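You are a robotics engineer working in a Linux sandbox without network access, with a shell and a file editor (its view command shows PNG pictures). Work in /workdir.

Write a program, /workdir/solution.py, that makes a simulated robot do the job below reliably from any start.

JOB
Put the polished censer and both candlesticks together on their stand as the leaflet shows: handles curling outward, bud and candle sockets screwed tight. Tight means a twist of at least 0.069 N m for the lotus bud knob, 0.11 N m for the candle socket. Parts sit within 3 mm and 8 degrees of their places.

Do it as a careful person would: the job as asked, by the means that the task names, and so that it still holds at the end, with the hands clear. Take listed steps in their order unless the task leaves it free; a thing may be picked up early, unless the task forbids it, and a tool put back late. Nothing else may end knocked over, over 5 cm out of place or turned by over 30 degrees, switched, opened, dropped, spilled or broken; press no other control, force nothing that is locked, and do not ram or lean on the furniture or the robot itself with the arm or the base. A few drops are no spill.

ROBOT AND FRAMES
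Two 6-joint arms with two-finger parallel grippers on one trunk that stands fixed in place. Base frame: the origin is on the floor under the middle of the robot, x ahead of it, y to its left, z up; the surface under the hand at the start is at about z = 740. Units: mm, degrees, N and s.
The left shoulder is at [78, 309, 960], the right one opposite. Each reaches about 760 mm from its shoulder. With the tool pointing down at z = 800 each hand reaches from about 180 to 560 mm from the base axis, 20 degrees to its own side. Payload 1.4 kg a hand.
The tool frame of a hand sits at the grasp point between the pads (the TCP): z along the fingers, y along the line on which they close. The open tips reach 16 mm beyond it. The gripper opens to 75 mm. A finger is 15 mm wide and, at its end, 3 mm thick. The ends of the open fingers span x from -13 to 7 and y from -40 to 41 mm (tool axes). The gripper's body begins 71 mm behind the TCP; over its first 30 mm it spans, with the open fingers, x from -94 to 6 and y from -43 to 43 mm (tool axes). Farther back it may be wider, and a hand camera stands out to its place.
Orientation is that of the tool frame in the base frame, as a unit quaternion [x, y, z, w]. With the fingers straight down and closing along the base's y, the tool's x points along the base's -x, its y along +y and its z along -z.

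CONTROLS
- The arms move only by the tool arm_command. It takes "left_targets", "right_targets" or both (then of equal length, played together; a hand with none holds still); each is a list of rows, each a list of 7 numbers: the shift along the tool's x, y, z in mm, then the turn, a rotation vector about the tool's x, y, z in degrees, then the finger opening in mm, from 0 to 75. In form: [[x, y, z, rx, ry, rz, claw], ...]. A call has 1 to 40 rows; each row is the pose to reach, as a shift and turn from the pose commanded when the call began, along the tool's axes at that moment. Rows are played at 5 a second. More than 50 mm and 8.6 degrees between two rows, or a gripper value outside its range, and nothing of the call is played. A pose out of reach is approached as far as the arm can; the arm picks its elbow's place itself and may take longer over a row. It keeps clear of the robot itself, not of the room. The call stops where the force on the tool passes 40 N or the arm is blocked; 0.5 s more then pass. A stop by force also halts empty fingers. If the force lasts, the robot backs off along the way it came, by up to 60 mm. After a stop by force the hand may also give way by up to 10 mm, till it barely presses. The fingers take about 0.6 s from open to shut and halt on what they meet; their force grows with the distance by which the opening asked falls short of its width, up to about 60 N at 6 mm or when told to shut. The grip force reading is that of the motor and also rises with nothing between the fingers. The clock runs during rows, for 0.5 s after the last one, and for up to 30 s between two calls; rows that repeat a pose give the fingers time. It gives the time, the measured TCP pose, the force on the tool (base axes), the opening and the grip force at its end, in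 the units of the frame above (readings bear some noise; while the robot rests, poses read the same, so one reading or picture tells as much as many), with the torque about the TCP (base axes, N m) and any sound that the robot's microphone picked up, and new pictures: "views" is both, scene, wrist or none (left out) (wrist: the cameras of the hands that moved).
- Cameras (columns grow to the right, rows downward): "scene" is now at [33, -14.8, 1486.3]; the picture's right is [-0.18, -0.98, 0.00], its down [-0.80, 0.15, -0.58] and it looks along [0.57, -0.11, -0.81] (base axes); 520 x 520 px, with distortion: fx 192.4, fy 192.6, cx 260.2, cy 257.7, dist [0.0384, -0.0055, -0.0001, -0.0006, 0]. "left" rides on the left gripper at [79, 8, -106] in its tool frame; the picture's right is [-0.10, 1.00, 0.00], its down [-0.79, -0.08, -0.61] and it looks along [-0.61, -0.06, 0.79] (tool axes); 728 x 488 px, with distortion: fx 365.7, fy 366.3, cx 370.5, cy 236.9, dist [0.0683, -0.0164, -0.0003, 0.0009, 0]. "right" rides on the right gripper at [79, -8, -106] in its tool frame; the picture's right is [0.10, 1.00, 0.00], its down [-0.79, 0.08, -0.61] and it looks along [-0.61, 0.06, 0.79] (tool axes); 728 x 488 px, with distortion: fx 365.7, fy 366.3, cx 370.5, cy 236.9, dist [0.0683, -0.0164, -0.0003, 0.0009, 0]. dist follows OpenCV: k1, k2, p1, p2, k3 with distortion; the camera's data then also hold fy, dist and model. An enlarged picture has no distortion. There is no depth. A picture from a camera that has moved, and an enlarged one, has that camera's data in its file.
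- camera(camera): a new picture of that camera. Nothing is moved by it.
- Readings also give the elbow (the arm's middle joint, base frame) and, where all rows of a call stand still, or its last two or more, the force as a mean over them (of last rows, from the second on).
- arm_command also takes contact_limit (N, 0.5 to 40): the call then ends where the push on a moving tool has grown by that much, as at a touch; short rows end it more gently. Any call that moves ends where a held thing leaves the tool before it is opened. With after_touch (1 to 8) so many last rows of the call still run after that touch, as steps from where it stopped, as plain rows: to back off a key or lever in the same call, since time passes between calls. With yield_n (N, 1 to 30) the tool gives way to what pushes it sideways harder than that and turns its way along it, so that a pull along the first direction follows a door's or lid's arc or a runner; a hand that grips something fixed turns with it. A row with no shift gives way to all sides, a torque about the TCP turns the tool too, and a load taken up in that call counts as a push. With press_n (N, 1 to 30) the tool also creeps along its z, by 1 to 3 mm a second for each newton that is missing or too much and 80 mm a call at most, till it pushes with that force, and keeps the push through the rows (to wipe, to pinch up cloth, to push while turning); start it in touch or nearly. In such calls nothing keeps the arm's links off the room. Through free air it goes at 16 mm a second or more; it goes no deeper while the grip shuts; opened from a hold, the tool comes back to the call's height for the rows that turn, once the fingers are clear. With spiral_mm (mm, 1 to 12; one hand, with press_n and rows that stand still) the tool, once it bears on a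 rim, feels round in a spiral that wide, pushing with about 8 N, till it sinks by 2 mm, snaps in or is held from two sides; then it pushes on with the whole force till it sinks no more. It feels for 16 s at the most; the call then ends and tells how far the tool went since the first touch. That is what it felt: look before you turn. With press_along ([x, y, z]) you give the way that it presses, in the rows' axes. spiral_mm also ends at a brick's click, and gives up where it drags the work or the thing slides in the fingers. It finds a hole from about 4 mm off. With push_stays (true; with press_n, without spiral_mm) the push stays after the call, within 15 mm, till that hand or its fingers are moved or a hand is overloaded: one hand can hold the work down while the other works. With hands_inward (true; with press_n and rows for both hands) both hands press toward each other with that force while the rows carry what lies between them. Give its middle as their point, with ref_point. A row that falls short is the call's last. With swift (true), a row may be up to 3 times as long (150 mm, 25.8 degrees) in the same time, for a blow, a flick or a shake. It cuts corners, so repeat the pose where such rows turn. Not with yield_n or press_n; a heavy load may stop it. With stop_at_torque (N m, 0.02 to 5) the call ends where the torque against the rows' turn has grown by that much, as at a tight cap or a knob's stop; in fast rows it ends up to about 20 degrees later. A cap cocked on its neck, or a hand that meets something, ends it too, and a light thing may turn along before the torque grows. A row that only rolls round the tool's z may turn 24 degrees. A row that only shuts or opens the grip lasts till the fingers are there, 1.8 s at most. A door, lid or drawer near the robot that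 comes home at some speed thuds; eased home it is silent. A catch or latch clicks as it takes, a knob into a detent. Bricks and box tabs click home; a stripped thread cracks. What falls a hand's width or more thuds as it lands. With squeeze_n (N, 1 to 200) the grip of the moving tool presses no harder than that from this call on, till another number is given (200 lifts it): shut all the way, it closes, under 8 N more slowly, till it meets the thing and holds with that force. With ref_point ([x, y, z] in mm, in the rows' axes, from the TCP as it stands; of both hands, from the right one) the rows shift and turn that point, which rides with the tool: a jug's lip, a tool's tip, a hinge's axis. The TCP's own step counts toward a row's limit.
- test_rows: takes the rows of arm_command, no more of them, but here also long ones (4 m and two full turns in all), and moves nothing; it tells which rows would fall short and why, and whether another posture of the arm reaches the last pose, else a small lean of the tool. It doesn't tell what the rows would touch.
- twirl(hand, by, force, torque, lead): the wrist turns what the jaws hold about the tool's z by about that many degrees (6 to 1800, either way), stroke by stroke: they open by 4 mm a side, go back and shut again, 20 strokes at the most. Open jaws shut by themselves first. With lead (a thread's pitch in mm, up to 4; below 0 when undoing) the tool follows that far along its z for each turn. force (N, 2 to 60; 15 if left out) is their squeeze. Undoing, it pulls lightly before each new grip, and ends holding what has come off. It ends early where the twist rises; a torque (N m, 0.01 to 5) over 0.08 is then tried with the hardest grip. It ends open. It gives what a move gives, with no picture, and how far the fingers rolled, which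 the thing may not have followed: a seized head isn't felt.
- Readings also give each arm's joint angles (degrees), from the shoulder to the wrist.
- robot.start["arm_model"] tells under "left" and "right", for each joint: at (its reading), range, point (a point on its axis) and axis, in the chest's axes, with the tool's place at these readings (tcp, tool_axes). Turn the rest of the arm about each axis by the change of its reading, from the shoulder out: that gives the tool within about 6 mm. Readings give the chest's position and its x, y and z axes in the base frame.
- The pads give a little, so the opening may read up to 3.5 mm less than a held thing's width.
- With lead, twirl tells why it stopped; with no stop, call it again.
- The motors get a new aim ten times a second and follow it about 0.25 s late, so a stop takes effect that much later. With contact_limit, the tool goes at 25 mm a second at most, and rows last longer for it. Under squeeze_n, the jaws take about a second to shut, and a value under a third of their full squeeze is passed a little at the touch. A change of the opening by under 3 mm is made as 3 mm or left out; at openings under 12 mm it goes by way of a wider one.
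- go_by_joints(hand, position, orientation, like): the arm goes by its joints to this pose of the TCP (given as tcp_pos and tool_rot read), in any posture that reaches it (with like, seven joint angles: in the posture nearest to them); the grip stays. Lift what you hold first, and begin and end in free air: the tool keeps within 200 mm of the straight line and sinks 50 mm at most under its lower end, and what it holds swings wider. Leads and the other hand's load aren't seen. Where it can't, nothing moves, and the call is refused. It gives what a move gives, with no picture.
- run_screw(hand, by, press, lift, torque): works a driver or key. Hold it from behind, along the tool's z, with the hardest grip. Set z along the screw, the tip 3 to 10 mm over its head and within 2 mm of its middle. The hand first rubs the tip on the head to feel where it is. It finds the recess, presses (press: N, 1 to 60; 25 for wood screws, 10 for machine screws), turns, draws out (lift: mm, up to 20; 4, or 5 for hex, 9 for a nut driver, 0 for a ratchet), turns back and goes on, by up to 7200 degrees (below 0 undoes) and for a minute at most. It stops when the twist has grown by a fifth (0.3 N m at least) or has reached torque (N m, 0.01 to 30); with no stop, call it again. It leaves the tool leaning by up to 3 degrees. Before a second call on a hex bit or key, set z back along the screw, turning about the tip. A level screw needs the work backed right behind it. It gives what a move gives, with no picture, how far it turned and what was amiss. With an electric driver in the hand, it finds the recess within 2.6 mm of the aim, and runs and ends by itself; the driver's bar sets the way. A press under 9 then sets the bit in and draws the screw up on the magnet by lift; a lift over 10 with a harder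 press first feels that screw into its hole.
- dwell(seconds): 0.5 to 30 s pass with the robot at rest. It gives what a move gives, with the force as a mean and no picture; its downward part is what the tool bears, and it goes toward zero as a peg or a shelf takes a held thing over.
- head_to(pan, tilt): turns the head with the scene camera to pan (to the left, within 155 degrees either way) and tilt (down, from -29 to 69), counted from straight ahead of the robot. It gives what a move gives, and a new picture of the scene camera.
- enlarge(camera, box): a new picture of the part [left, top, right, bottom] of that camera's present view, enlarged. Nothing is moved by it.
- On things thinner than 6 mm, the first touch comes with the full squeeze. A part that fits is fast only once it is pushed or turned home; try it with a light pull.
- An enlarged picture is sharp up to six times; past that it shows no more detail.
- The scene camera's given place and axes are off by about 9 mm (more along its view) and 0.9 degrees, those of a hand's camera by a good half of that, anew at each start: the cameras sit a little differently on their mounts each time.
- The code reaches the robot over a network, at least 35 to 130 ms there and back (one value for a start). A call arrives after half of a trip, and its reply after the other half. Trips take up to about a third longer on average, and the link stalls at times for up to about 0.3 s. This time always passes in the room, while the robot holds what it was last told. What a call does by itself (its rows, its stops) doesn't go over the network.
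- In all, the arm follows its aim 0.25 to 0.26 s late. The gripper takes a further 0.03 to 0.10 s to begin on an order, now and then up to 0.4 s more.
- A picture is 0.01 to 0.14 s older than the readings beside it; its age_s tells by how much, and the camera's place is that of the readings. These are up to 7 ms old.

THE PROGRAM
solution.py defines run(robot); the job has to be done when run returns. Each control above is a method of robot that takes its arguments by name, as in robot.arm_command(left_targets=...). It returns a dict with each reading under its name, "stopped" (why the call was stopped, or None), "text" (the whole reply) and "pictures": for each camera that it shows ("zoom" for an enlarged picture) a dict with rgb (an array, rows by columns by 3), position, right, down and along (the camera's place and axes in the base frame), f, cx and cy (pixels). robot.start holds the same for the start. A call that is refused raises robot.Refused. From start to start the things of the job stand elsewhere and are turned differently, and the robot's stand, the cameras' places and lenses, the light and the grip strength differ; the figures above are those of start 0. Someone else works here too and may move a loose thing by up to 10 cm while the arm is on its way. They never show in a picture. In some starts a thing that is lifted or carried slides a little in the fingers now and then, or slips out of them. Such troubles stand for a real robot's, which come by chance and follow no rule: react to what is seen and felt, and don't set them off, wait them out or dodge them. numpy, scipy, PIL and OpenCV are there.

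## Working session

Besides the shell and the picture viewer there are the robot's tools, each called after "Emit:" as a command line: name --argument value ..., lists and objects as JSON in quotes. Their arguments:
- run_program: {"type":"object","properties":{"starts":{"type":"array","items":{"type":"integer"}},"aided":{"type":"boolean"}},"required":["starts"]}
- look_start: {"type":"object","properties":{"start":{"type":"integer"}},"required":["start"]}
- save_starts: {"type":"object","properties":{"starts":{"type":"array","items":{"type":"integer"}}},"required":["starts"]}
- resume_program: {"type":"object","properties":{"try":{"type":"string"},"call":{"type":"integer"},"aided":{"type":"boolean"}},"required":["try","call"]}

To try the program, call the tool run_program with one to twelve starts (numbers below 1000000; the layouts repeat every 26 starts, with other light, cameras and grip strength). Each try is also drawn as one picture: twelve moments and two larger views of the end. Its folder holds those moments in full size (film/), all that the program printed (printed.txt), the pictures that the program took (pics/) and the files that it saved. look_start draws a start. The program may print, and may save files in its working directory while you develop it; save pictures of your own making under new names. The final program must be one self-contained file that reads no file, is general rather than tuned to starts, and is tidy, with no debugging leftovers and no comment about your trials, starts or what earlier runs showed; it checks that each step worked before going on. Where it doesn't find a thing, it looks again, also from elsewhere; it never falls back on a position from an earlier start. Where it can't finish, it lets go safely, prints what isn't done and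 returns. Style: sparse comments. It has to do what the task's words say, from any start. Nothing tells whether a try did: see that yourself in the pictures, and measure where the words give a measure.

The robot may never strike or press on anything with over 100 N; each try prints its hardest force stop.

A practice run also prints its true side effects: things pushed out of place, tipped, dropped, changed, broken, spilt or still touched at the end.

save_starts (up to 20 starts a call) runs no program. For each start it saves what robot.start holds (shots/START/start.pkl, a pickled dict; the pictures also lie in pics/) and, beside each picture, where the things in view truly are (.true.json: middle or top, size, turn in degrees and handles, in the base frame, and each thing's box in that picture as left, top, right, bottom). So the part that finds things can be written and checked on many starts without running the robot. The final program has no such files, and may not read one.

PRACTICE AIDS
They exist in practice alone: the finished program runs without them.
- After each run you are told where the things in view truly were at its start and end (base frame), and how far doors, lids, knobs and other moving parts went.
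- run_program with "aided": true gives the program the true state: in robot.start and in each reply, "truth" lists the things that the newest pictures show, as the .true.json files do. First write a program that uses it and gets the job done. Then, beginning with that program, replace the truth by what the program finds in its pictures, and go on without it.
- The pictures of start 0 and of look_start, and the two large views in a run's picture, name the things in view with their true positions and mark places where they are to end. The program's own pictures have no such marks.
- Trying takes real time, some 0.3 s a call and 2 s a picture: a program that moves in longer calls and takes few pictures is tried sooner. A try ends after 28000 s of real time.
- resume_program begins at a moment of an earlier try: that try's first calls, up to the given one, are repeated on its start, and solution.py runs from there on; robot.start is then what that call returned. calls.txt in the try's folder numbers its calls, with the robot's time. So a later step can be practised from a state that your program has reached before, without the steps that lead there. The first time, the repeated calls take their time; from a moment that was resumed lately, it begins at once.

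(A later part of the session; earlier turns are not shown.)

```bash
cd /workdir; cat src/d_arm.py
```

```text
# ---------------------------------------------------------------- arms

# Joints: azimuth, shoulder, elbow, wrist pitch, wrist yaw, roll.
LO, HI = np.array([-148, -88, 2, -88, -88, -118]), np.array([148, 118, 175, 88, 88, 118])
STIFFNESS = np.radians([80, 80, 80, 10, 10, 10])
# Friction as degrees of lag: without load, and for each N m that the joint bears.
FRICTION, LOAD_FRICTION = np.array([.55, .28, .2, .53, .7, .62]), np.array([0, .154, .137, .38, .73, .7])
BACKLASH = .19
MASS = dict(stand=.5, plinth=.2, bowl=.26, lid=.08, bud=.02, handle=.02, foot=.155, stem=.06, dish=.05, socket=.03)
UPPER, FORE, KINK, WRIST = 264, 252.25, 13.76, 74
TCP, PAD = shift(44, 0, 166.3), np.array([-2.5, 0, 9])
ROOT = {hand: shift(60, 300 * side, 960) for hand, side in SIDE.items()}
WANDER = np.array([.7, .7, .7, .2, .2, .2])
GIRTH = np.array([95, 95, 90, 90, 90, 100, 100, 75, 75])


def fk(hand, q):
    q = np.moveaxis(q, -1, 0)
    arm = ROOT[hand] @ rz(q[0]) @ shift(20) @ ry(q[1]) @ shift(z=UPPER) @ ry(q[2] - KINK) @ shift(z=FORE)
    return arm @ ry(q[3] + KINK) @ shift(z=WRIST) @ rx(q[4]) @ rz(q[5]) @ TCP


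def ik(hand, T):
    """Joint angles for tool poses; NaN where they are out of reach."""
    T = inv(ROOT[hand]) @ T @ inv(TCP)
    x, y, z = np.moveaxis(T[..., :3, 3], -1, 0)
    azimuth = np.arctan2(y, x)
    M = rz(-np.degrees(azimuth)) @ T
    pitch = np.arctan2(M[..., 0, 2], M[..., 2, 2]) % (2 * np.pi)
    r, z = np.hypot(x, y) - 20 - WRIST * np.sin(pitch), z - WRIST * np.cos(pitch)
    c = (r * r + z * z - UPPER ** 2 - FORE ** 2) / (2 * UPPER * FORE)
    bend = np.arccos(np.where(abs(c) < 1, c, np.nan))
    shoulder = np.arctan2(r, z) - np.arctan2(FORE * np.sin(bend), UPPER + FORE * c)
    elbow = bend + np.radians(KINK)
    return np.degrees(np.stack([azimuth, shoulder, elbow, pitch - shoulder - elbow,
                                -np.arcsin(M[..., 1, 2].clip(-1, 1)), np.arctan2(M[..., 1, 0], M[..., 1, 1])], -1))


def skeleton(hand, q):
    """The centres of balls, as wide as GIRTH, that cover the arm and the hand."""
    T, q = fk(hand, q), np.moveaxis(q, -1, 0)
    fore = ROOT[hand] @ rz(q[0]) @ shift(20) @ ry(q[1]) @ shift(z=UPPER)
    return np.concatenate([apply(fore, np.array([(0, 0, -UPPER / 2)])),
                           apply(fore @ ry(q[2] - KINK), np.linspace(0, (0, 0, FORE), 4)),
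                           apply(T, np.array([(-44, 0, -166), (-44, 0, -90), (0, 0, 0), (70, 0, -106)]))], -2)


def margin(q):
    return np.nan_to_num(np.minimum(q - LO, HI - q).min(-1), nan=-99)


def rates(function, x):
    """Derivatives of a pose, as nudges."""
    return between(function(x), np.array([function(x + d) for d in np.eye(len(x)) * .01])).T * 100


class Arm:
    """One arm with its friction, its sag and what the pictures have shown about its errors."""

    def __init__(self, robot, hand):
        self.robot, self.hand, self.side = robot, hand, SIDE[hand]
        self.read(robot.start)
        self.aim, self.opening = self.q, 75
        self.held = self.grip = self.gripped = None
        axes = np.array([[-.0995 * self.side, .995, 0], [-.79, -.079 * self.side, -.608], [-.605, -.0605 * self.side, .794]])
        self.mount = pose([79, 8 * self.side, -106], Rotation.from_matrix(axes.T))
        # Offsets of the joints, of the arm's root and, for the present posture only, of the tool.
        self.errors, self.learnt_at = np.zeros(18), self.q
        self.cov = np.diag(np.r_[1.5, 1, 1, 4, 3, 3, 20, 14, 7, .6, .8, .8, WANDER] ** 2)

    def read(self, reply):
        a, s = reply[f'{self.hand}_joint angles'], -self.side
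        q = np.array([s * a[0], a[1], a[3], a[4], s * (a[5] - 90), s * a[6]])
        J = rates(lambda x: fk(self.hand, x), q)[:3]
        miss = reply[f'{self.hand}_tcp_pos'] - fk(self.hand, q)[:3, 3]
        self.q = q + J.T @ np.linalg.solve(J @ J.T + 2 * np.eye(3), miss)
        self.gap, self.reply = reply[f'{self.hand}_finger_gap'], reply

    def moved(self, reply, aims):
        """Reads the reply to a move. The azimuth's motor follows small commands through its gear's play; the arm does not."""
        azimuth = self.q[0]
        self.read(reply)
        if abs(aims[:, 0] - azimuth).max() > .45:
            azimuth = self.q[0] - .9 * BACKLASH * np.tanh(4 * (aims[-1, 0] - self.q[0]))
        self.q[0], self.aim = np.clip(azimuth, self.q[0] - BACKLASH, self.q[0] + BACKLASH), aims[-1]

    def true(self, q, errors=None):
        e = self.errors if errors is None else errors
        root = nudge(np.eye(4), e[6:12], ROOT[self.hand][:3, 3])
        return root @ fk(self.hand, q + e[:6]) @ nudge(np.eye(4), e[12:])

    def solve(self, T):
        e = self.errors
        root = nudge(np.eye(4), e[6:12], ROOT[self.hand][:3, 3])
        return ik(self.hand, inv(root) @ T @ inv(nudge(np.eye(4), e[12:]))) - e[:6]

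    @property
    def tool(self):
        return self.true(self.q)

    def bodies(self):
        """The hand and what it holds."""
        T = self.tool
        hand = [Body(PALM_SHAPE, T)] + [Body(S, T @ shift(y=s * self.gap / 2)) for s, S in FINGER_SHAPES.items()]
        if self.held:
            self.held.T = T @ self.grip
            hand.append(self.held)
        return hand

    def camera(self):
        """The expected pose of the hand's camera, and its covariance."""
        kept = np.r_[np.ones(12), np.full(6, np.exp(-norm(self.q - self.learnt_at) / 25))]
        self.cov = self.cov * np.outer(kept, kept) + np.diag((1 - (kept * .98) ** 2) * np.r_[np.zeros(12), WANDER] ** 2)
        self.errors, self.learnt_at = self.errors * kept, self.q
        self.H = rates(lambda e: self.true(self.q, e) @ self.mount, self.errors)
        return self.tool @ self.mount, self.H @ self.cov @ self.H.T

    def learn(self, T, cov):
        """Takes over the camera's pose and covariance from a fit."""
        expected = self.H @ self.cov @ self.H.T
        gain = self.cov @ self.H.T @ inv(expected)
        for _ in range(3):
            self.errors = self.errors + gain @ between(self.tool @ self.mount, T)
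        self.cov = self.cov - gain @ (expected - cov) @ gain.T

    def fit_mount(self, picture):
        """Finds the camera's place on the hand from the outline of the open fingers."""
        view, found = View(picture), []
        fingers = [Body(Shape([finger_loft(s, self.gap)[1:]], None, step=.8, cell=1, crease=180), np.eye(4))
                   for s in (1, -1)]
        root = Body(Shape([slab([(55, 100, -110), (55, 100, -40)], -42)], None, step=20, cell=1), np.eye(4))
        for x, y in product((-7, 0, 7), repeat=2):
            view.T = self.mount @ shift(x, y)
            fit(view, fingers, [root], spread([4.5] * 3 + [.3] * 3), np.array([18, 10, 6, 4, 2.5, 2]) * view.f / 365)
            found.append((min(f.score for f in fingers), view.T))
        score, T = max(found, key=lambda pair: pair[0])
        if score > .5:
            self.mount = T
        return score > .5

    def drag(self, q):
        """By how much a command has to allow for weight, and for friction."""
        near = np.asarray(q)[..., None, :] + np.vstack([np.zeros(6), np.eye(6) * .1])
        T, upper, fore = fk(self.hand, near), np.radians(near[..., 1]), np.radians(near[..., 1] + near[..., 2] - KINK)
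        own = T[..., 2, :] @ (-44, 0, -110, 1) + 391 * np.cos(upper) + 128 * np.cos(fore)
        load = own * 0
        if self.held:
            load = MASS[self.held.kind] * T[..., 2, :] @ self.grip @ (0, 0, min(self.held.shape.mid[2], 28), 1)
        own, load = ((e[..., 1:] - e[..., :1]) * .00981 / np.radians(.1) for e in (own, load))
        return (.035 * own + load) / STIFFNESS, FRICTION + LOAD_FRICTION * abs(own + load)

    def sync(self):
        """Makes the present pose the commanded one."""
        q, s = (self.q + self.drag(self.q)[0]).clip(LO + 1, HI - 1), -self.side
        T = fk(self.hand, q)
        with suppress(self.robot.Refused):
            self.moved(self.robot.go_by_joints(
                hand=self.hand, position=T[:3, 3].tolist(), orientation=Rotation.from_matrix(T[:3, :3]).as_quat().tolist(),
                like=[float(v) for v in (s * q[0], q[1], 0, q[2], q[3], 90 + s * q[4], s * q[5])]), q[None])

    def play(self, aims, swift=False):
        """Commands these joint angles, one row each."""
        aims = np.array([self.aim, *aims]).clip(LO + .5, HI - .5)
        if np.isnan(aims).any():
            raise Trouble(f'the {self.hand} arm cannot reach that far')
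        step = between(fk(self.hand, aims[:-1]), fk(self.hand, aims[1:])) / (3 if swift else 1)
        n = np.ceil(np.maximum(norm(step[:, :3], axis=1) / 44, norm(step[:, 3:], axis=1) / 8.2) + 1e-9).astype(int)
        aims = np.concatenate([np.linspace(a, b, k + 1)[1:] for a, b, k in zip(aims, aims[1:], n)])
        for i in range(0, len(aims), 40):
            D = inv(fk(self.hand, self.aim)) @ fk(self.hand, aims[i:i + 40])
            rows = np.c_[between(np.eye(4), D), np.full(len(D), self.opening)]
            self.moved(self.robot.arm_command(**{f'{self.hand}_targets': rows.tolist()}, swift=swift), aims[i:i + 40])
            if why := self.reply['stopped'] or 'out of reach' in self.reply['text'] and 'fell short':
                self.aim = self.q
                raise Trouble(f'the {self.hand} arm {why}')

    def follow(self, path, push=0, swift=False):
        """Goes through joint angles, leading each joint by its friction; push is a downward force on the pads."""
        lead, aims = np.zeros(6), []
        steps, pushes = np.diff([self.q, *path], axis=0), np.broadcast_to(push, len(path))
        for q, step, force, sag, friction in zip(path, steps, pushes, *self.drag(path)):
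            lead = (lead + 6 * step).clip(-friction, friction)
            aims.append(q + lead + sag + (force * self.pushing(q) if force else 0))
        self.play(aims, swift)
        if abs(self.q - path[-1]).max() > 8:
            raise Trouble(f'the {self.hand} arm did not get to its goal')

    def pushing(self, q):
        """How far the commands have to lie beyond the joints for each newton of downward push."""
        return -np.degrees(rates(lambda x: self.true(x) @ shift(*PAD), q)[2]) / 1000 / STIFFNESS

    def rest(self, rows):
        self.play([self.q + self.drag(self.q)[0]] * rows)

    def solve_by(self, joints, T, offset):
        """Joint angles that bring a frame on the tool to T, its place before all, by these joints alone."""
        q, weight = self.q.copy(), np.array([10, 10, 10, 1, 1, 1])
        for _ in range(3):
            J = rates(lambda x: self.true(x) @ offset, q)[:, joints] * weight[:, None]
            q[joints] += np.linalg.lstsq(J, between(self.true(q) @ offset, T) * weight, rcond=None)[0]
        return q

    def line_up(self, T, offset, tolerance, twist=2):
        """Sets the arm so that the shoulder alone will take a frame on the tool to T.

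        Shoulder and elbow make no fine steps; the other joints do, by short pulses past their friction.
        """
        boost, way = np.zeros(6), np.zeros(6)
        for attempt in range(14):
            q = self.solve_by([0, 1, 3, 4, 5], T, offset)
            coarse = (abs(q - self.q) > [.25, 9, 9, 9, 9, twist]) & (attempt < 5)
            if not coarse.any():
                q = self.solve_by([1, 3, 4], T, offset)
            miss = (q - self.q) * [1, 0, 0, 1, 1, 1]
            wide = abs(miss) * norm(rates(lambda x: self.true(x) @ offset, q)[:3], axis=0)
            if not coarse.any() and norm(wide) < tolerance * max(1, attempt / 7):
                return True
            moving = coarse | ((wide > .6 * tolerance) & [False, False, False, True, True, False])
            boost = np.where(np.sign(miss) == way, boost, -.12)
            before, way, (sag, friction) = self.q, np.sign(miss), self.drag(self.q)
            pulse = moving * (miss + way * (friction + boost))
            self.play([before + sag + pulse] * 2 + [before + sag + moving * miss])
            boost += moving * (.1 + .4 * abs(miss)).clip(0, .25) * ((self.q - before) * way < .4 * abs(miss))
        return False

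    def lower(self, T, offset, pushes=2):
        """Lowers a frame on the tool to the height of T by the shoulder; returns how far it stays above."""
        down = np.eye(6)[1]
        rate = -rates(lambda x: self.true(x) @ offset, self.q)[2, 1]

        def above():
            return (self.tool @ offset - T)[2, 3]

        self.follow(self.q + np.outer([.4, .7, .9, 1, 1], down) * above() / rate)
        for _ in range(pushes):
            if above() > 1:
                self.play([self.aim + down * min(above() / rate, .35)] * 2)
        return above()

    def fingers(self, opening, rows=4):
        self.opening = float(np.clip(opening, 0, 75))
        self.rest(rows)
```

```bash
cd /workdir; cat src/e_world.py
```

```text
# ---------------------------------------------------------------- the work place

def finger_hull():
    z = np.r_[16, 14:-51:-4.]
    back = np.interp(z, [-50, -38, -13, 14, 16], [-95, -59, -29, -9.1, -4.6])
    front, outer = (np.interp(z, FINGER[:, 0], FINGER[:, i]) for i in (2, 4))
    grow = .06 * (16 - z)
    sides = np.full_like(z, 3.5), np.maximum(outer + 2 + grow, 4)
    return np.concatenate([np.c_[x, y, z] for x in (back - grow, (back + front) / 2, front + grow) for y in sides])


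def box_hull(*spans):
    X = np.stack(np.meshgrid(*[np.linspace(a, b, int((b - a) / 22) + 2) for a, b in spans]), -1).reshape(-1, 3)
    return X[((X == X.min(0)) | (X == X.max(0))).any(1)]


FINGER_HULL = finger_hull()
HAND_HULL = np.r_[box_hull((-97, 8), (-50, 50), (-101, -71)), box_hull((-84, -4), (-40, 40), (-210, -120)),
                  box_hull((62, 95), (-22, 22), (-122, -92)), box_hull((10, 50), (-15, 15), (-130, -110))]


# Balls that cover the hand with its fingers open: x, y, z, radius.
HAND_BALLS = np.array([(x, side * y, z, r) for side in (1, -1) for x, y, z, r in (
    (0, 35, 11, 14), (-10, 36, -24, 26), (1, 57, -56, 13), (-87, 55, -61, 15), (-51, 32, -57, 37), (-44, 0, -134, 35),
    (-44, 0, -198, 35), (85, 8, -123, 22), (79, 8, -106, 21))])
# The robot's base plate overhangs the table.
PLATE = np.array([(x, y, 857) for x, y in ((166, 480), (166, -480), (60, -480), (60, 480))])


def clear_of_robot(arm, q, room):
    """Whether the hand keeps off the base plate, the shoulders and the mast, truly and as the robot reckons."""
    x, y, z = np.moveaxis(apply(np.array([fk(arm.hand, q), arm.true(q)]), HAND_BALLS[:, :3]), -1, 0)
    plate = np.hypot(np.maximum(x - 160, 0), np.maximum(z - 860, 0))
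    shoulder = norm([x - 60, abs(y) - 300, np.maximum(z - 1000, 0)], axis=0) - 62
    return (np.min([plate, shoulder, x - 10], 0) > HAND_BALLS[:, 3] + room).all((0, -1))


class Relief:
    """The height of whatever stands on the table."""
    CELL, CORNER, SIZE = 2, np.array([-200, -1000]), np.array([700, 1000])

    def __init__(self, things):
        height = np.full(self.SIZE, TABLE, np.float32)
        for thing in things:
            X = apply(thing.T, thing.shape.skin)
            if thing.kind == 'leaflet':
                X = np.concatenate([X + d for d in product((-10, -6, 6, 10), (-10, -6, 6, 10), [10])])
            np.maximum.at(height, self.cells(X), X[:, 2])
        self.fine = cv2.dilate(height, np.ones((3, 3)))
        self.bare = cv2.erode(self.fine, np.ones((3, 3)))
        self.coarse = cv2.dilate(height, cv2.getStructuringElement(cv2.MORPH_ELLIPSE, (15, 15)))

    def cells(self, X):
        at = ((X[..., :2] - self.CORNER) / self.CELL).astype(np.int32).clip(0, self.SIZE - 1)
        return at[..., 0], at[..., 1]

    def above(self, X, height):
        return (X[..., 2] - height[self.cells(X)]).min(-1)

    def under_fingers(self, tools, gap, slack=False):
        X = FINGER_HULL + np.multiply.outer(gap, [[0, .5, 0]])
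        return self.above(apply(tools, np.concatenate([X, X * [1, -1, 1]], -2)), self.bare if slack else self.fine)

    def under_hand(self, tools):
        return self.above(apply(tools, HAND_HULL), self.coarse)


def parked(arm):
    return np.array([62. * arm.side, 0, 105, 70, 0, 0])


class Bench:
    """The things on the table, and the two arms that look at them and move among them."""

    def __init__(self, robot):
        self.robot, self.things, self.rng = robot, [], np.random.default_rng(0)
        self.arms = [Arm(robot, hand) for hand in SIDE]
        self.scene_error, self.top = None, None
        self.setbacks, self.lost_at = 0, np.array([450, 0, TABLE])

    def all(self, kind):
        return [t for t in self.things if t.kind == kind]

    def relief(self, without=()):
        return Relief([t for t in self.things if t not in without and all(t is not a.held for a in self.arms)])

    def on_top(self, X, border):
        return all(cv2.pointPolygonTest(self.top, (float(x), float(y)), True) > border for x, y in X[:, :2])

    def carry(self, thing, T):
        """Puts a thing at T, together with all that rests on it."""
        change = T @ inv(thing.T)
        for other in self.things:
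            if thing in other.chain():
                other.T = change @ other.T

    def settle(self):
        """Draws each seated part back toward its seat, so that the errors of fits do not add up."""
        for thing in sorted(self.things, key=lambda t: len(t.chain())):
            if thing.base:
                self.carry(thing, nudge(thing.T, SETTLING * between(thing.T, thing.base.T @ thing.place)))

    def missing(self, *kinds):
        return [kind for kind in kinds if len(self.all(kind)) < NEEDED[kind]]

    def forget(self, thing):
        self.lost_at = thing.centre
        self.things = [t for t in self.things if thing not in t.chain()]

    # ------------------------------------------------------------ moving

    def other(self, arm):
        return self.arms[arm is self.arms[0]]

    def travel(self, arm, goal):
        """Goes to these joint angles over everything on the table."""
        self.park(self.other(arm))
        self.swing(arm, goal)

    def swing(self, arm, goal):
        relief = self.relief()
        X = FINGER_HULL + [0, arm.gap / 2, 0]
        X = np.r_[X, X * [1, -1, 1], HAND_HULL]
        if arm.held:
            X = np.r_[X, apply(arm.grip, arm.held.shape.rough)]
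        # A foot may slide down by the length of its rod.
        room = 60 if arm.held and arm.held.kind == 'foot' else 22
        near = norm(between(arm.tool, arm.true(goal)) * [1, 1, 0, 2, 2, 2]) < 25
        for level in range(760, 1200, 15):
            via = []
            for q in arm.q, goal:
                rise = max(0, level - apply(arm.true(q), X)[:, 2].min())
                high = arm.solve(shift(z=rise) @ arm.true(q))
                if margin(high) < 0 or high[2] < min(q[2], 30) - .1:
                    high = (q + np.array([0, -1, 0, 1, 0, 0]) * rise / 7).clip(LO + 2, HI - 2)
                via.append(high)
            path = np.linspace(*via, 60)
            if near or (relief.above(apply(arm.true(path), X), relief.coarse).min() > room
                        and (level > 880 or clear_of_robot(arm, path, 0).all())):
                break
        corners = np.array([arm.q, *via, goal])
        steps = between(arm.true(corners[:-1]), arm.true(corners[1:]))
        effort = np.max([norm(steps[:, :3], axis=1) / 32, norm(steps[:, 3:], axis=1) / 6.5,
                         abs(np.diff(corners, axis=0)).max(1) / 6.5], 0) * [1.6, 1, 1.6] + 1e-3
        at = np.r_[0, np.cumsum(effort)]
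        n = int(at[-1]) + 4
        pace = np.cumsum(np.minimum(np.minimum(np.arange(n) + 1, n - np.arange(n)), 4) ** 1.5)
        arm.follow(np.array([np.interp(pace / pace[-1] * at[-1], at, joint) for joint in corners.T]).T)
        arm.sync()

    def slide(self, arm, T, step=8):
        """Moves the tool along a straight line, slowing down at its end."""
        start = arm.tool
        d = between(start, T)
        n = int(max(norm(d[:3]), 2 * norm(d[3:])) / step * 1.5) + 2
        path = arm.solve(np.array([nudge(start, d * u) for u in 1 - np.linspace(1, 0, n + 1)[1:] ** 1.6]))
        if margin(path).min() < 0:
            raise Trouble(f'the {arm.hand} arm cannot reach that far')
        arm.follow(path)

    def withdraw(self, arm, rise):
        if margin(arm.solve(shift(z=np.linspace(0, rise, 6)) @ arm.tool)).min() > .5:
            self.slide(arm, shift(z=rise) @ arm.tool, 12)
        else:
            up = np.array([0, -1, 0, 1, 0, 0]) * rise / 7
            arm.follow(np.linspace(arm.q, (arm.q + up).clip(LO + 1, HI - 1), int(rise / 10) + 3)[1:])

    def park(self, *arms):
        for arm in arms:
            if norm(arm.q - parked(arm)) > 10:
                self.swing(arm, parked(arm))

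    # ------------------------------------------------------------ looking

    def scene_view(self):
        whole = View(self.robot.head_to(pan=0, tilt=55)['pictures']['scene'])
        u = whole.project(np.array([(x, y, TABLE) for x in (170, 930) for y in (-620, 620)]))
        lo, hi = np.maximum(u.min(0), 0), np.minimum(u.max(0), whole.size)
        cuts = [np.linspace(a, b, int((b - a) / whole.f / .5) + 2) for a, b in zip(lo, hi)]
        boxes_ = [[max(x0 - 3, 0), max(y0 - 3, 0), x1 + 3, y1 + 3] for (x0, x1), (y0, y1) in
                  product(*[zip(c, c[1:]) for c in cuts])]
        view = View(stitch([self.robot.enlarge(camera='scene', box=[min(int(v), 520) for v in box])['pictures']['zoom']
                            for box in boxes_]))
        view.valid &= cv2.fillConvexPoly(np.ones(view.valid.shape, np.uint8), view.project(PLATE).astype(np.int32), 0) > 0
        return view

    def survey(self):
        """Checks the known things with the scene camera and looks for the missing ones."""
        self.park(*self.arms)
        self.settle()
        view = self.scene_view()
        given = view.T
        if self.scene_error is None:
            self.things = find(view, [])
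            cov, scatter = spread([6, 6, 9, .9, .9, .9]), 15
        else:
            view.T, cov, scatter = given @ self.scene_error, spread([2, 2, 2, .2, .2, .2]), 2
        known = [t for t in self.things if t.kind != 'leaflet']
        for thing in known:
            thing.cov = None if thing.base else level_cov(scatter, 3)
        fit(view, known, self.all('leaflet'), cov, (8, 4, 3, 3))
        self.scene_error = inv(given) @ view.T
        for thing in known:
            if thing.home and thing.base:
                self.inspect(view, thing)
            elif thing.seen > 30 and not present(thing):
                self.follow_up(view, thing)
        self.things += find(view, self.things)
        blue = cv2.morphologyEx(view.mask('table'), cv2.MORPH_OPEN, np.ones((25, 25)))
        corners = [view.on_level(u, TABLE)[:2] for u in cv2.convexHull(cv2.findNonZero(blue))[:, 0]]
        self.top = np.array(corners, np.float32)
        return view

    def inspect(self, view, thing):
        """Checks that the uppermost part of a stack is still there, and fully down."""
        free = Body(thing.shape, thing.T, spread([.4, .4, 3, 2, 2, 2]))
        fit(view, [free], [t for t in self.things if t is not thing], reach=(10, 6, 3, 2))
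        note('inspect', thing.kind, round(thing.seen), thing.score, thing.contrast, free.score, between(thing.T, free.T).round(1))
        if thing.seen > 100 and not any(t.base is thing for t in self.things):
            if not present(free, .25):
                self.forget(thing)
            elif (free.T - thing.T)[2, 3] > 2.8 and free.score > thing.score + .1:
                thing.sit(thing.base, inv(thing.base.T) @ free.T)

    def follow_up(self, view, thing):
        """Forgets a thing that has gone, unless it is found nearby with its load."""
        group = [t for t in self.things if thing in t.chain()]
        others = [t for t in self.things if t not in group]
        if len(group) > 1:
            d = search(view, group, others, level_cov(45, 12), thing.centre, self.rng)
            self.carry(thing, nudge(thing.T, d, thing.centre))
            thing.cov = level_cov(5, 3)
            fit(view, group, others, reach=(10, 5, 3))
        if not present(thing):
            self.forget(thing)

    def look(self, arm, sought=None):
        """Takes a picture and fits the camera and the things to it; the sought thing may be farther off."""
        T, cov = arm.camera()
        view = View(self.robot.camera(camera=arm.hand)['pictures'][arm.hand], T)
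        hand, far_hand = arm.bodies(), self.other(arm).bodies()
        things = [t for t in self.things if t not in hand + far_hand and t.kind != 'leaflet']
        self.settle()
        for thing in things:
            thing.score = thing.seen = thing.contrast = 0
        things = [t for t in things if len(outline(view, t, [], 20, view.f * .1).u)]
        view.trusted = False
        if not things:
            return view
        ahead = np.array([T[:3, 3] + 200 * T[:3, 2]])
        J = pixel_rates(view, Outline(ahead[[0, 0]], None, np.eye(2), None, None), T[:3, 3])
        if np.sqrt(np.diag(J @ cov @ J.T).max()) > view.f / 70:
            view.T = nudge(T, -search(view, things, hand, cov, T[:3, 3], self.rng))
        before = {t: t.T for t in things}
        for thing in things:
            thing.cov = level_cov(*PLAY.get(thing.kind, (.25, 1)) if thing.base else (1.3, 1.2))
        for body in hand:
            body.T = view.T @ inv(T) @ body.T
        if sought in things and not sought.base:
            sought.cov = level_cov(2.5, 8 if tilt(sought.T) > 30 else 2)
            others = [t for t in things + hand if t is not sought]
            d = search(view, [sought], others, sought.cov, sought.centre, self.rng)
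            sought.T = nudge(sought.T, d, sought.centre)
        cov = fit(view, things, hand + far_hand + self.all('leaflet'), cov, (14, 8, 4, 2.5, 2))
        view.trusted = sum(t.seen * (t.score + .25 * t.contrast - .47) for t in things) > 20
        for thing in things:
            if not (view.trusted and (thing.base or present(thing))):
                thing.T = before[thing]
        if view.trusted:
            arm.learn(view.T, cov[:6, :6])
        view.T = arm.tool @ arm.mount
        return view

    def fit_held(self, arm, view, reach, guesses, cov):
        """The held thing as the picture shows it, starting from each of these guesses."""
        thing, tool, pivot = arm.held, arm.tool, np.eye(6)
        pivot[:3, 3:] = np.radians(np.cross(apply(tool, arm.grip[:3, 3]) - apply(tool, PAD), np.eye(3)))
        bodies = [Body(thing.shape, T, pivot @ cov @ pivot.T) for T in guesses]
        for body in bodies:
            fit(view, [body], [t for t in self.things + arm.bodies() if t is not thing], reach=reach)
            body.worth = body.seen * (body.score - .3)
        return max(bodies, key=lambda b: b.worth)

    def look_at_held(self, arm, view):
        """Fits the held thing to the picture of its own hand; it may have slid in the fingers."""
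        tool, turning = arm.tool, arm.held.kind != 'handle'
        reach = np.array([14, 8, 4, 2, 1]) * (view.f / view.local(arm.held.centre)[2] / 2.6) ** .5 + 1
        guesses = slides(arm, turning)
        best = self.fit_held(arm, view, reach, guesses[:1], spread((.9, .4, .9, 1, 1.5, 1), tool))
        sliding = spread((1, .4, 1, 1.5, 4 if turning else 1, 1.5), tool) + spread((0, 0, 3, 0, 0, 0))
        slid = self.fit_held(arm, view, reach, guesses[:1 if best.score > .5 + .1 * turning else None], sliding)
        note('fits', best.worth, best.score, between(arm.gripped, inv(tool) @ best.T).round(1), slid.worth, slid.score, between(arm.gripped, inv(tool) @ slid.T).round(1))
        if slid.seen > 110 and slid.worth > 1.25 * max(best.worth, 0) + 12:
            best, arm.gripped = slid, inv(tool) @ slid.T
        arm.held.T, arm.grip = best.T, inv(tool) @ best.T
        return best.score > .3 or best.seen < 110

    def viewpoint(self, arm, seat, doubt):
        """Joint angles from which the other hand's camera does most to settle the doubt about the held part's place."""
        helper, relief, held = self.other(arm), self.relief(), arm.tool @ arm.grip
        mouth = apply(seat.pose, np.array([0, 0, seat.depth + 3]))
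        way, height, far, roll, aside, up = self.rng.uniform((0, 17, 220, -80, -30, 10), (360, 52, 540, 80, 30, 26), (12000, 6)).T
        eyes = shift(*mouth) @ rz(way) @ ry(height) @ shift(-far) @ ry(90) @ rz(90 + roll) @ ry(aside) @ rx(-up)
        tools, eyes = eyes @ inv(helper.mount), eyes[:, :3, 3]
        q, left = helper.solve(tools), inv(inv(doubt) + sight_info(eyes - mouth))
        cost = 6 * np.sqrt(left[:, 0, 0] + left[:, 1, 1]) + (15 / margin(q)) ** 2 + (15 / height) ** 2 + far / 400
        ok = np.flatnonzero(margin(q) > 4)
        ok = ok[clear_of_robot(helper, q[ok], 15) & (relief.under_fingers(tools[ok], 75) > 35) & (relief.under_hand(tools[ok]) > 35)]
        for body, X in product(set(self.things + arm.bodies()) - {arm.held}, [mouth, *apply(held, np.array([(0, 0, 3), (0, 0, 13)]))]):
            ok = ok[~body.shape.hides(body.T, eyes[ok], X)]
        busy = skeleton(arm.hand, np.array([arm.q, arm.solve(shift(*(seat.pose - held)[:3, 3]) @ arm.tool)]))[:, None, None]
        for i in ok[np.argsort(cost[ok])]:
            path = np.linspace([helper.q, parked(helper)], q[i], 9)[1:].reshape(-1, 6)
            if (norm(skeleton(helper.hand, path)[:, :, None] - busy, axis=-1) > GIRTH + GIRTH[:, None]).all():
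                note('viewpoint', helper.hand, len(ok), wrap(way[i] - yaw(arm.tool) - 90, 180), height[i], far[i], q[i].round(), np.sqrt(np.diag(left[i])))
                return q[i]
        return None

    def watch(self, arm, seat):
        """Measures the held part against its seat with the other hand's camera, from two sides if it can."""
        helper, doubt, watching = self.other(arm), spread((2, 1, 2, 0, 0, 0), arm.tool)[:3, :3], False
        for _ in range(2):
            q = self.viewpoint(arm, seat, doubt)
            if q is not None:
                helper.opening, poses = 75, [t.T for t in self.things]
                self.swing(helper, q)
                trusted = self.look(helper).trusted
                for thing, T in zip(self.things, poses):
                    thing.T = T
                if watching := trusted and self.look_across(arm, seat, doubt):
                    doubt = inv(inv(doubt) + sight_info((helper.tool @ helper.mount - arm.held.T)[:3, 3]))
        return watching

    def look_across(self, arm, seat, doubt=np.eye(3)):
        """Corrects the held part's place by how it stands to its seat in the other hand's enlarged picture."""
        helper, held = self.other(arm), arm.tool @ arm.grip
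        T, hands = helper.tool @ helper.mount, arm.bodies() + helper.bodies()
        x, y, z = apply(inv(T), apply(held, np.array([0, 0, 10])))
        centre, half = (370, 237) + 366 * np.array([x, y]) / z, 366 * 65 / z
        box = np.r_[centre - half, centre + half].clip(0, (728, 488) * 2)
        view = View(self.robot.enlarge(camera=helper.hand, box=box.astype(int).tolist())['pictures']['zoom'], T)
        reach = np.array([4, 2.4, 1.2, .6, .4]) * view.f / z
        stack = [t for t in self.things if t is not arm.held and seat.base in t.chain()]
        for thing in stack:
            thing.cov = None
        fit(view, stack, hands, spread((1.5, 1.5, .5, .1, .1, .1), T), reach)
        mouth = seat.base.shape.around(apply(seat.T, np.array([0, 0, seat.depth])), arm.held.shape.hi[1] + 12)
        mouth, coarse, found = Body(mouth, seat.base.T), view.T, []
        for x, y in product((-1.6, 0, 1.6), repeat=2):
            view.T = coarse @ shift(x, y)
            fit(view, [mouth], stack + hands, spread((1, 1, .1, .01, .01, .01), T), reach[2:])
            found.append((mouth.score - .02 * norm((view.T - coarse)[:3, 3]), view.T))
        score, view.T = max(found, key=lambda pair: pair[0])
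        if score < .35:
            view.T = coarse
        info = sight_info((view.T - held)[:3, 3])
        cov = block_diag(18 * info / info.trace() + np.eye(3) / 1e3, spread((0, 0, 0, .7, 2.5, .7), arm.tool)[3:, 3:])
        best = self.fit_held(arm, view, reach, [held], cov)
        if best.score < .45:
            best = self.fit_held(arm, view, reach, [held, *slides(arm, True)], cov)
        d = between(held, best.T)
        d[:3] = inv(inv(doubt) + info) @ info @ d[:3]
        note('across', seat.base.score, score, best.score, round(best.seen), between(T, coarse)[:3].round(1), between(coarse, view.T)[:3].round(1), 'd', (d.reshape(2, 3) @ held[:3, :3]).ravel().round(1), across=(view, stack + [best], arm))
        if sound := (score > .35 or seat.base.score > .2) and best.score > .35:
            arm.grip = inv(arm.tool) @ nudge(held, d)
        return sound

    def calibrate(self, arm):
        """Looks at the table from several postures till the arm's errors are known."""
        centre = np.median([t.centre for t in self.things], 0) - ROOT[arm.hand][:3, 3]
        toward, mounted, good = np.degrees(np.arctan2(centre[1], centre[0])), False, 0
        relief = self.relief()
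        for swing, reach, height, heading, lean in ((0, 240, 940, 0, 0), (12, 330, 910, -35, 8), (-8, 330, 900, 40, 8),
                                                    (5, 400, 890, 0, 22), (25, 260, 920, -20, 0),
                                                    (-20, 260, 930, 20, -5), (0, 200, 980, 0, -8)):
            T = shift(*ROOT[arm.hand][:2, 3]) @ rz(toward + swing * arm.side) @ shift(reach, 0, height)
            T = T @ rz(heading * arm.side) @ ry(180 - lean)
            if margin(arm.solve(T)) > 2 and min(relief.under_fingers(T, 75), relief.under_hand(T)) > 40:
                self.travel(arm, arm.solve(T))
                if not mounted:
                    mounted = arm.fit_mount(self.robot.enlarge(camera=arm.hand, box=[170, 130, 560, 390])['pictures']['zoom'])
                good += mounted and self.look(arm).trusted
                if good == 4:
                    break
        if good < 2:
            raise Trouble(f'the {arm.hand} arm could not be calibrated')

    def hunt(self, kind):
        """Looks over the table with the hands' cameras till no thing of this kind is missing."""
        spots = sorted(product((300, 470, 640), range(-400, 401, 200)), key=lambda spot: norm(spot - self.lost_at[:2]))
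        for i, (x, y) in enumerate([self.lost_at[:2]] * 4 + spots):
            arm = self.arms[i % 2 if i < 4 else int(y < 0)]
            toward, relief = np.degrees(np.arctan2(y - 300 * arm.side, x - 60)), self.relief()
            for lean, far in product((-25, -10, 5, 20)[::1 if i < 2 else -1], (290, 350)):
                camera = rz(toward + self.rng.uniform(-40, 40)) @ ry(180 - lean) @ arm.mount
                T = shift(x, y, TABLE) @ shift(*-camera[:3, 3]) @ camera @ shift(0, .25 * far, -far) @ inv(arm.mount)
                if (margin(arm.solve(T)) > 4 and clear_of_robot(arm, arm.solve(T), 15)
                        and min(relief.under_fingers(T, 75), relief.under_hand(T)) > 40):
                    arm.opening = 75
                    self.travel(arm, arm.solve(T))
                    self.things += find(self.look(arm), self.things, arm.bodies())
                    break
            if not self.missing(kind):
                return
        raise Trouble(f'a {kind} cannot be found')


SETTLING = np.array([.4, .4, .4, .4, .4, .05])
PLAY = {'plinth': (.3, .6), 'bowl': (.5, 1.2), 'lid': (.4, 1), 'foot': (.45, 1), 'handle': (.6, 3)}


def sight_info(sight):
    """What a picture tells about the place of a point that lies so far, and that way, from its camera."""
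    way = unit(sight)
    return (np.eye(3) - way[..., None] * way[..., None, :]) * (1500 / norm(sight, axis=-1)[..., None, None]) ** 2


def slipped(x, z, pitch):
    """A change of a thing's place between the pads."""
    return shift(*PAD + (x, 0, z)) @ ry(pitch) @ shift(*-PAD)


def slides(arm, turning):
    """Poses that the held part may have taken by sinking and turning between the pads, or lying nearer or farther."""
    tool, poses = arm.tool, []
    pad = apply(tool, PAD)
    top = apply(tool @ arm.gripped, arm.held.shape.corners)[:, 2].max()
    for sunk, pitch in product(np.arange(0, max(top - pad[2], 11), 5), (0, -10, 10) if turning else [0]):
        poses.append(shift(z=-sunk) @ tool @ slipped(0, 0, pitch) @ arm.gripped)
    sight = unit(pad - apply(tool, arm.mount[:3, 3]))
    return poses + [shift(*depth * sight) @ poses[0] for depth in (-7, 7) if turning]


def present(thing, bar=.55):
    return thing.score + .5 * thing.contrast > bar
```

```bash
cd /workdir; cat src/f_plan.py
```

```text
# ---------------------------------------------------------------- choosing grasps

# For each part: how low the fingertips reach on it, and its width for each heading of the hand.
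GRASPS = {'stand': (20.3, {-90: 52, 90: 52}), 'plinth': (15.5, {0: 48, 90: 66}),
          'bowl': (58.5, dict.fromkeys(range(0, 180, 15), 54)), 'lid': (7, {0: 56}), 'bud': (3.5, {0: 21}),
          'handle': (22, {0: 6, 180: 6, 90: 14, -90: 14}), 'foot': (42, {0: 6}), 'stem': (22, {0: 24}), 'dish': (3.5, {0: 56}),
          'socket': (8, {0: 22})}
WALL = shift(62.5)
KEEP_OFF = dict(foot=85, bowl=75, block=75, leaflet=0)
FINGERTIP = np.array([(6.1, 0, 14), (3.8, 0, 16), (-4.6, 0, 16), (-9.1, 0, 14)])
LAID = ROLLING | {'handle'}
SPARE, STOPOVER, EDGEWISE = 14, 5, 10


@cache
def grasps(kind):
    """Tool poses in the part's frame, by grasp and symmetric copy, and each grasp's width."""
    floor, widths = GRASPS[kind]
    found = []
    for heading, lean in product(widths, range(-135, 140, 5)):
        edgewise = kind == 'handle' and heading % 180 > 0
        least = {'stand': -10, 'foot': -55}.get(kind, -35)
        if not (abs(lean) > 50 if edgewise else kind in LAID or least <= lean < 70):
            continue
        # The fingertips must not reach past the side on which the part may be lying.
        G = ry(180 - lean) @ shift(*-PAD)
        tip, way = apply(G, FINGERTIP), np.sign(lean) * (kind in LAID and abs(lean) > 25)
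        back = way * max((way * tip[:, 0]).max() - (1.2 if edgewise else 4.7 if kind == 'handle' else 7.3), 0)
        G = rz(heading) @ shift(-back, 0, floor - 5 * edgewise - tip[:, 2].min()) @ G
        G = shift(2.2) @ G if kind == 'handle' else G
        found.append((WALL @ G if kind == 'stand' else G, widths[heading]))
    for a, b in product((0, 5, 10), (90, -90)) if kind in SCREWED else ():
        found.append((shift(*SHAPES[kind].mid) @ rz(a) @ rx(b) @ shift(*-PAD - (1, 0, 2.5)), SHAPES[kind].hi[2]))
    return symmetries(kind) @ np.array([G for G, _ in found])[:, None], np.array([width for _, width in found])


def opened(width):
    """How far the fingers open round a part. A handle that is taken by its edges needs room for its curl."""
    return np.where(abs(width - 12.5) < 3.5, 56, np.minimum(width + np.minimum(SPARE, 1.5 * width), 75))


def lean_of(tools):
    return np.degrees(np.arctan2(-tools[..., 2, 0], -tools[..., 2, 2]))


def steep(tools, slack):
    return (tools[..., 2, 2] < -.4 + .04 * slack) & (abs(tools[..., 2, 1]) < .3 + .05 * slack)


def tool_costs(arm, tools, width, relief, rise, slack=False):
    """How awkward each tool pose is to reach from above; infinite where it cannot be done.

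    Plans keep a reserve, which slack frees once the part is in the hand.
    """
    costs = np.full(tools.shape[:-2], np.inf)
    at = np.nonzero(steep(tools, slack))
    T, width = tools[at], np.broadcast_to(width, costs.shape)[at]
    q = arm.solve(np.array([T, shift(z=rise) @ T]))
    room, bend = margin(q).min(0), np.nan_to_num(q[..., 2]).min(0) - KINK
    ok = (room > 5 - 3 * slack) & (bend > 16 - 6 * slack)
    T, (q, raised), width, at = T[ok], q[:, ok], width[ok], tuple(i[ok] for i in at)
    cost = ((np.maximum(14 - room[ok], 0) / 6) ** 2 + (np.maximum(50 - bend[ok], 0) / 18) ** 2 + (q[:, 4] / 50) ** 2
            + (q[:, 5] / 110) ** 2 + ((lean_of(T) - 12) / 30) ** 2 + (T[:, 2, 1] / .2) ** 2)
    for i in np.array_split(np.arange(len(T)), 1 + len(T) // 1000) if len(T) else ():
        shut, free, wide = (relief.under_fingers(T[i], gap, slack) for gap in
                            (width[i], opened(width[i]), width[i] + SPARE + 10))
        hand = relief.under_hand(T[i])
        clear = (np.minimum(shut, free) > 1.5 - 1.5 * slack) & (hand > 8 - 4 * slack)
        clear &= clear_of_robot(arm, np.array([q[i], raised[i]]), 8 - 7 * slack).all(0)
        cost[i] += np.where(clear, (np.maximum(25 - hand, 0) / 12) ** 2 + 2 * (wide < 1.5), np.inf)
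    costs[at] = cost
    return costs


def headroom(kind, T):
    """How far above its grasp the hand is clear of a part."""
    shape = SHAPES[kind]
    return max(25, .7 * shape.radius) if (tilt(T) > 30).any() else shape.hi[2] - GRASPS[kind][0] + 16


def site_costs(bench, kind, T, relief, rise=None):
    """Costs of a part at T, or at each of several like poses, by arm, grasp and copy."""
    G, widths = grasps(kind)
    tools, rise = T[..., None, None, :, :] @ G, rise or headroom(kind, T)
    costs = np.min([np.stack([tool_costs(arm, tools, widths[:, None], relief, rise, slack) for arm in bench.arms], -3)
                    + 15 * slack for slack in {False, bench.setbacks > 1}], 0)
    if kind == 'handle':
        costs += EDGEWISE * (widths[:, None] > 6)
    return costs + .4 * bench.setbacks * bench.rng.random(costs.shape[-3:])


def for_turning(costs):
    """Costs of the copies of a grasp as the middle of a stroke."""
    return np.mean([np.roll(costs, k, -1) for k in range(-2, 3)], 0)


def free_places(bench, kind, relief, barred, lying):
    """Poses in which a part could be set down on the table."""
    shape, places = SHAPES[kind], []
    radius = norm(shape.corners[:, :2], axis=1).max() + 12
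    disc = radius * np.array([(0, 0, 0)] + [(r * np.cos(a), r * np.sin(a), 0) for r in (.5, 1) for a in np.arange(12) * .52])
    for x, y in product(np.arange(150, 600, 30), np.arange(-540, 541, 30)):
        X = disc + (x, y, TABLE)
        if relief.above(X, relief.coarse) > -1 and bench.on_top(X[:1], radius + 45) and not barred(kind, X[0]):
            places.append(shift(x, y))
    sides = FALLEN[kind][:1 if kind in ROUND else None] if lying else [np.eye(4)]
    ways = [rz(a) @ side for side in sides for a in range(0, 360 if lying or kind not in ROUND else 1, 30)]
    poses = [resting(kind, P @ R @ shift(*-shape.mid)) for P in places for R in ways]
    return np.array([poses[i] for i in bench.rng.permutation(len(poses))[:160]]).reshape(-1, 4, 4)


def landings(arm, kind, grip, width, places, relief, slack=False):
    """Tool poses that set a held part down, by place, spin and slant, with their costs.

    A part that rights itself may be let go a little aslant, and any part a little above the table.
    """
    slants = np.arange(-15, 16, 5) if kind in ROLLING | {'foot'} else np.zeros(1)
    tools = (places[:, None] @ symmetries(kind) @ inv(grip) @ shift(*PAD))[:, :, None] @ ry(slants) @ shift(*-PAD)
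    costs = np.full(tools.shape[:3], np.inf)
    at = np.nonzero(steep(tools, slack))
    low = apply(tools[at] @ grip, SHAPES[kind].corners[::3])[..., 2].min(-1)
    lift = (low + 2.5 - apply(tools[at], FINGERTIP)[..., 2].min(-1)).clip(0, 3)
    tools[at] = shift(z=TABLE - low + lift) @ tools[at]
    costs[at] = tool_costs(arm, tools[at], width, relief, 25, slack) + .3 * (slants[at[2]] / 5) ** 2 + .2 * lift
    return tools, costs


def seat_costs(bench, kind, seat):
    costs = site_costs(bench, kind, seat.pose, bench.relief([occupant(bench.things, seat)]), seat.depth + 25)
    if kind in SCREWED:
        costs = np.where(grasps(kind)[0][..., 2, 2] < -.72, for_turning(costs), np.inf)
    return 2 * costs.min(-1)


def near(stands, reserve=15, tools=np.zeros((0, 4, 4))):
    """A test of whether a part is in the way of a stand, or of the hand, at one of these poses."""
    hull = apply(tools, np.r_[HAND_HULL, FINGER_HULL + (0, 37, 0), FINGER_HULL - (0, 41, 0)]).reshape(-1, 3)

    def barred(kind, X):
        local, size = abs(apply(inv(stands), X[None])[..., 0, :2]), SHAPES[kind].hi
        low = hull[hull[:, 2] < TABLE + size[2] + 10 + reserve]
        return ((local < SHAPES['stand'].hi[:2] + KEEP_OFF.get(kind, 55) + reserve).all(-1).any()
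                or (norm((low - X)[:, :2], axis=1) < size[0] + 20 + reserve).any())
    return barred


def relief_at_turn(bench, thing):
    """The table as it will be when it is this part's turn, without the part."""
    built = bench.all('stand')
    for kind, (base, places, _) in STEPS.items():
        built += [Thing(kind, t.T @ T) for t in built if t.kind == base for T in places]
        if kind == thing.kind:
            break
    used = {t.kind for t in built} - {thing.kind}
    return Relief(built + [t for t in bench.things if t is not thing and t.kind not in used])


Move = namedtuple('Move', 'cost arm tool width places onward', defaults=(None, None))


def route(bench, thing, goal, barred, stopover=True):
    """The first move of the best way to take a part to a goal, given as costs by arm and grasp.

    Without a goal, any place will do from which it can be taken later, upright if possible.
    """
    kind, relief = thing.kind, bench.relief([thing])
    start = site_costs(bench, kind, thing.T, relief)
    G, widths = grasps(kind)
    take = start.min(-1)

    def move(a, g, cost, *stop):
        return Move(take[a, g] + cost, bench.arms[a], G[g, start[a, g].argmin()], widths[g], *stop)

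    total = take + (np.inf if goal is None else goal)
    a, g = np.unravel_index(total.argmin(), total.shape)
    best = move(a, g, np.inf if goal is None else goal[a, g])
    if best.cost < STOPOVER + 2 or not stopover:
        return best
    if kind == 'handle' and goal is not None:
        seats = [s for s in handle_stations(bench.things) if occupant(bench.things, s) in (None, thing)]
        there = site_costs(bench, kind, np.array([s.pose for s in seats]).reshape(-1, 4, 4), relief).min(-1)
        onward = STOPOVER + (there + goal).min((1, 2))
        hops = STOPOVER + (there[:, None] + there).min((2, 3))
        for _ in range(2):
            onward = np.minimum(onward, (hops + onward).min(1, initial=np.inf))
        for seat, costs in zip(seats, there + onward[:, None, None]):
            a, g = np.unravel_index((take + costs).argmin(), take.shape)
            best = min(best, move(a, g, costs[a, g], seat), key=lambda m: m.cost)
        goal = np.minimum(goal, (there + onward[:, None, None]).min(0, initial=np.inf))
    for lying in [False] * (kind != 'handle') + [True] * (kind in LAID):
        if lying and (best.cost < 2 * STOPOVER + 5 or kind == 'handle' and thing.base):
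            break
        places = free_places(bench, kind, relief, barred, lying)
        there = site_costs(bench, kind, places, relief_at_turn(bench, thing) if goal is None else relief).min(-1)
        if lying and kind in ROLLING:
            raising = abs(G[:, 0, 2, 2] + np.cos(np.radians(45))) < .05
            onward = 2 * STOPOVER + 4 + np.where(raising, there, np.inf).min((1, 2))
        else:
            onward = STOPOVER + (there + (0 if goal is None else goal)).min((1, 2))
        onward += norm(places[:, :2, 3] - thing.T[:2, 3], axis=1) / 250
        places, onward = (x[np.argsort(onward)[:60]] for x in (places, onward))
        for a, g in zip(*np.nonzero(take + onward.min(initial=np.inf) < best.cost)):
            costs = landings(bench.arms[a], kind, inv(G[g, 0]), widths[g], places, relief)[1].min((1, 2)) + onward
            best = min(best, move(a, g, costs.min(), places, onward), key=lambda m: m.cost)
    return best


def next_move(bench, kind):
    """The part of this kind to take next, its move and the seat that it is meant for."""
    barred = near(bench.all('stand')[0].T)
    for seat in open_seats(bench.things, kind):
        goal = seat_costs(bench, kind, seat)
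        loose = [t for t in bench.all(kind) if not t.home and occupant(bench.things, seat) in (None, t)]
        for stopover in False, True:
            moves = {t: route(bench, t, goal, barred, stopover) for t in loose}
            thing = min(moves, key=lambda t: moves[t].cost, default=None)
            if thing and moves[thing].cost < (np.inf if stopover else STOPOVER + 2):
                return thing, moves[thing], seat
    raise Trouble(f'no {kind} is within reach')


def rehearse(bench):
    """The cost of the hardest step, were the set built with the stand where it is."""
    trial, worst = copy(bench), 0
    trial.things = [t for t in bench.things if t.home or t.kind in ('block', 'leaflet', 'handle')]
    for kind in STEPS:
        while seats := open_seats(trial.things, kind):
            seat = seats[0]
            cost = seat_costs(trial, kind, seat).min()
            if kind == 'handle' and any(not t.home for t in trial.all(kind)):
                try:
                    thing, move, seat = next_move(trial, kind)
                except Trouble:
                    return np.inf
                trial.things.remove(thing)
                cost = move.cost - 2 * STOPOVER
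            part, worst = Thing(kind, seat.pose), max(worst, cost)
            part.base, part.home = seat.base, True
            trial.things.append(part)
    return worst


def stand_move(bench):
    """The next move toward a place for the stand at which each handle goes straight into its ear."""
    stand, loose = bench.all('stand')[0], loose_parts(bench)
    fixed, relief = bench.relief([stand, *loose]), bench.relief([stand])
    grid = product(range(340, 540, 20), range(-160, 161, 20), range(0, 180, 12))
    places = np.array([shift(x, y, TABLE) @ rz(a) for x, y, a in grid])
    plan = stand.shape.rough * [1.1, 1.35, 0]
    places = places[[bench.on_top(apply(T, stand.shape.corners[:4]), 25)
                     and fixed.above(apply(T, plan), fixed.coarse) > -1 for T in places]]

    def costs(kind, T, rise=None):
        return site_costs(bench, kind, places @ T, fixed, rise).min(-1)

    def holding(T):
        return np.minimum(site_costs(bench, 'stand', T, relief), site_costs(bench, 'stand', T, fixed) + 3)

    take = np.min([site_costs(bench, 'handle', t.T, bench.relief([t, *loose])).min(-1) for t in bench.all('handle')], 0)
    total = sum((take.clip(0, 30) + 2 * costs('handle', shift(z=34) @ T, 60)).min((1, 2)) for T in STEPS['handle'][1])
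    far = np.maximum(norm((places - stand.T)[:, :2, 3], axis=1) / 45, abs(wrap(yaw(places) - yaw(stand.T), 180)) / 27)
    total += 4 * (far > 1) + .2 * far + [3 * sum(near(T, 0)(t.kind, t.centre) for t in loose) for T in places]
    best, start = np.argsort(total)[:150], holding(stand.T)
    places, total = places[best], total[best]
    total += sum(costs('foot', shift(z=95) @ T, 30).min((1, 2)) for T in STEPS['foot'][1])
    end = holding(places)
    total = total[:, None, None] + start.min(-1) + end.min(-1)
    if np.isinf(total.min(initial=np.inf)):
        raise Trouble('there is no better place for the stand')
    i, a, g = np.unravel_index(total.argmin(), total.shape)
    (G, widths), stands = grasps('stand'), np.array([stand.T, places[i]])
    tools = G[g, [start[a, g].argmin(), end[i, a, g].argmin()]]
    blocking = [t for t in loose if near(places[i], 0)(t.kind, t.centre)
                or np.isinf(tool_costs(bench.arms[a], stands @ tools, widths[g], Relief([t]), 25)).any()]
    if blocking:
        return clear_away(bench, blocking, near(stands, tools=stands @ tools))
    return stand, Move(total.min(), bench.arms[a], tools[0], widths[g], places[[i]], 0), None


def loose_parts(bench):
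    return [t for t in bench.things if t.kind in STEPS and not t.base]


def clear_away(bench, things, barred):
    moves = {t: route(bench, t, None, barred) for t in things}
    thing = min(moves, key=lambda t: moves[t].cost, default=None)
    if not thing or np.isinf(moves[thing].cost):
        raise Trouble('nothing can be cleared away')
    return thing, moves[thing], None


def best_shove(bench, things):
    """The part, the arm and the first and last tool pose of a push with shut fingers that brings it into the open."""
    options = []
    for thing, way in product(things, rz(np.arange(0, 360, 15))):
        X, ahead, rest = apply(thing.T, thing.shape.rough), way[:3, 0], bench.relief([thing])
        if any(rest.above(X + s * ahead, rest.bare) < -3 for s in (15, 30, 45)) or not bench.on_top(X + 45 * ahead, 40):
            continue
        low = X[X[:, 2] < X[:, 2].min() + 20]
        tip = low.mean(0) + ahead * ((low - low.mean(0)) @ ahead).min() - 14 * ahead
        tips = shift(*tip[:2], X[:, 2].min() + 5) @ way @ rz(np.arange(0, 360, 30))[:, None] @ ry(180 - np.arange(-20, 61, 10))
        path = np.array([shift(*s * ahead) @ tips @ shift(z=-16) for s in (0, 28, 56)])
        then = min(site_costs(bench, thing.kind, shift(*45 * ahead) @ thing.T, rest).min(), 30)
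        for arm in bench.arms:
            costs = tool_costs(arm, path[0], 0, bench.relief(), 40, True) + tool_costs(arm, path, 0, rest, 40, True).max(0)
            costs += 3 * abs(tips[..., :3, 0] @ ahead)
            i, j = np.unravel_index(costs.argmin(), costs.shape)
            options.append((costs.min() + then, thing, arm, path[0, i, j], path[-1, i, j]))
    cost, *shove = min(options, key=lambda option: option[0], default=[np.inf])
    if np.isinf(cost):
        raise Trouble('nothing can be pushed into the open')
    return shove


def hemmed_in(bench):
    """The loose parts that will be hard to get at once the set has grown beside them."""
    def cost(thing, relief):
        return site_costs(bench, thing.kind, thing.T, relief).min()

    return [t for t in loose_parts(bench) if t.lifts < 2 and near(bench.all('stand')[0].T, 120)(t.kind, t.centre)
            and cost(t, relief_at_turn(bench, t)) > cost(t, bench.relief([t])) + 8]


def with_room(bench, kind):
    """The next move for this kind of part or, where loose parts hinder it, a move that clears one of them away."""
    def without(things):
        trial = copy(bench)
        trial.things = [t for t in bench.things if t not in things]
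        return next_move(trial, kind)

    with suppress(Trouble):
        return without([])
    hindering = [t for t in loose_parts(bench) if t.kind != kind]
    wanted, move, _ = without(hindering)
    for thing in sorted(hindering, key=lambda t: -norm(t.centre - wanted.centre)):
        if len(hindering) > 1:
            with suppress(Trouble):
                move = without(set(hindering) - {thing})[1]
                hindering.remove(thing)
    return clear_away(bench, hindering, near(bench.all('stand')[0].T, 40, wanted.T @ move.tool[None]))
```

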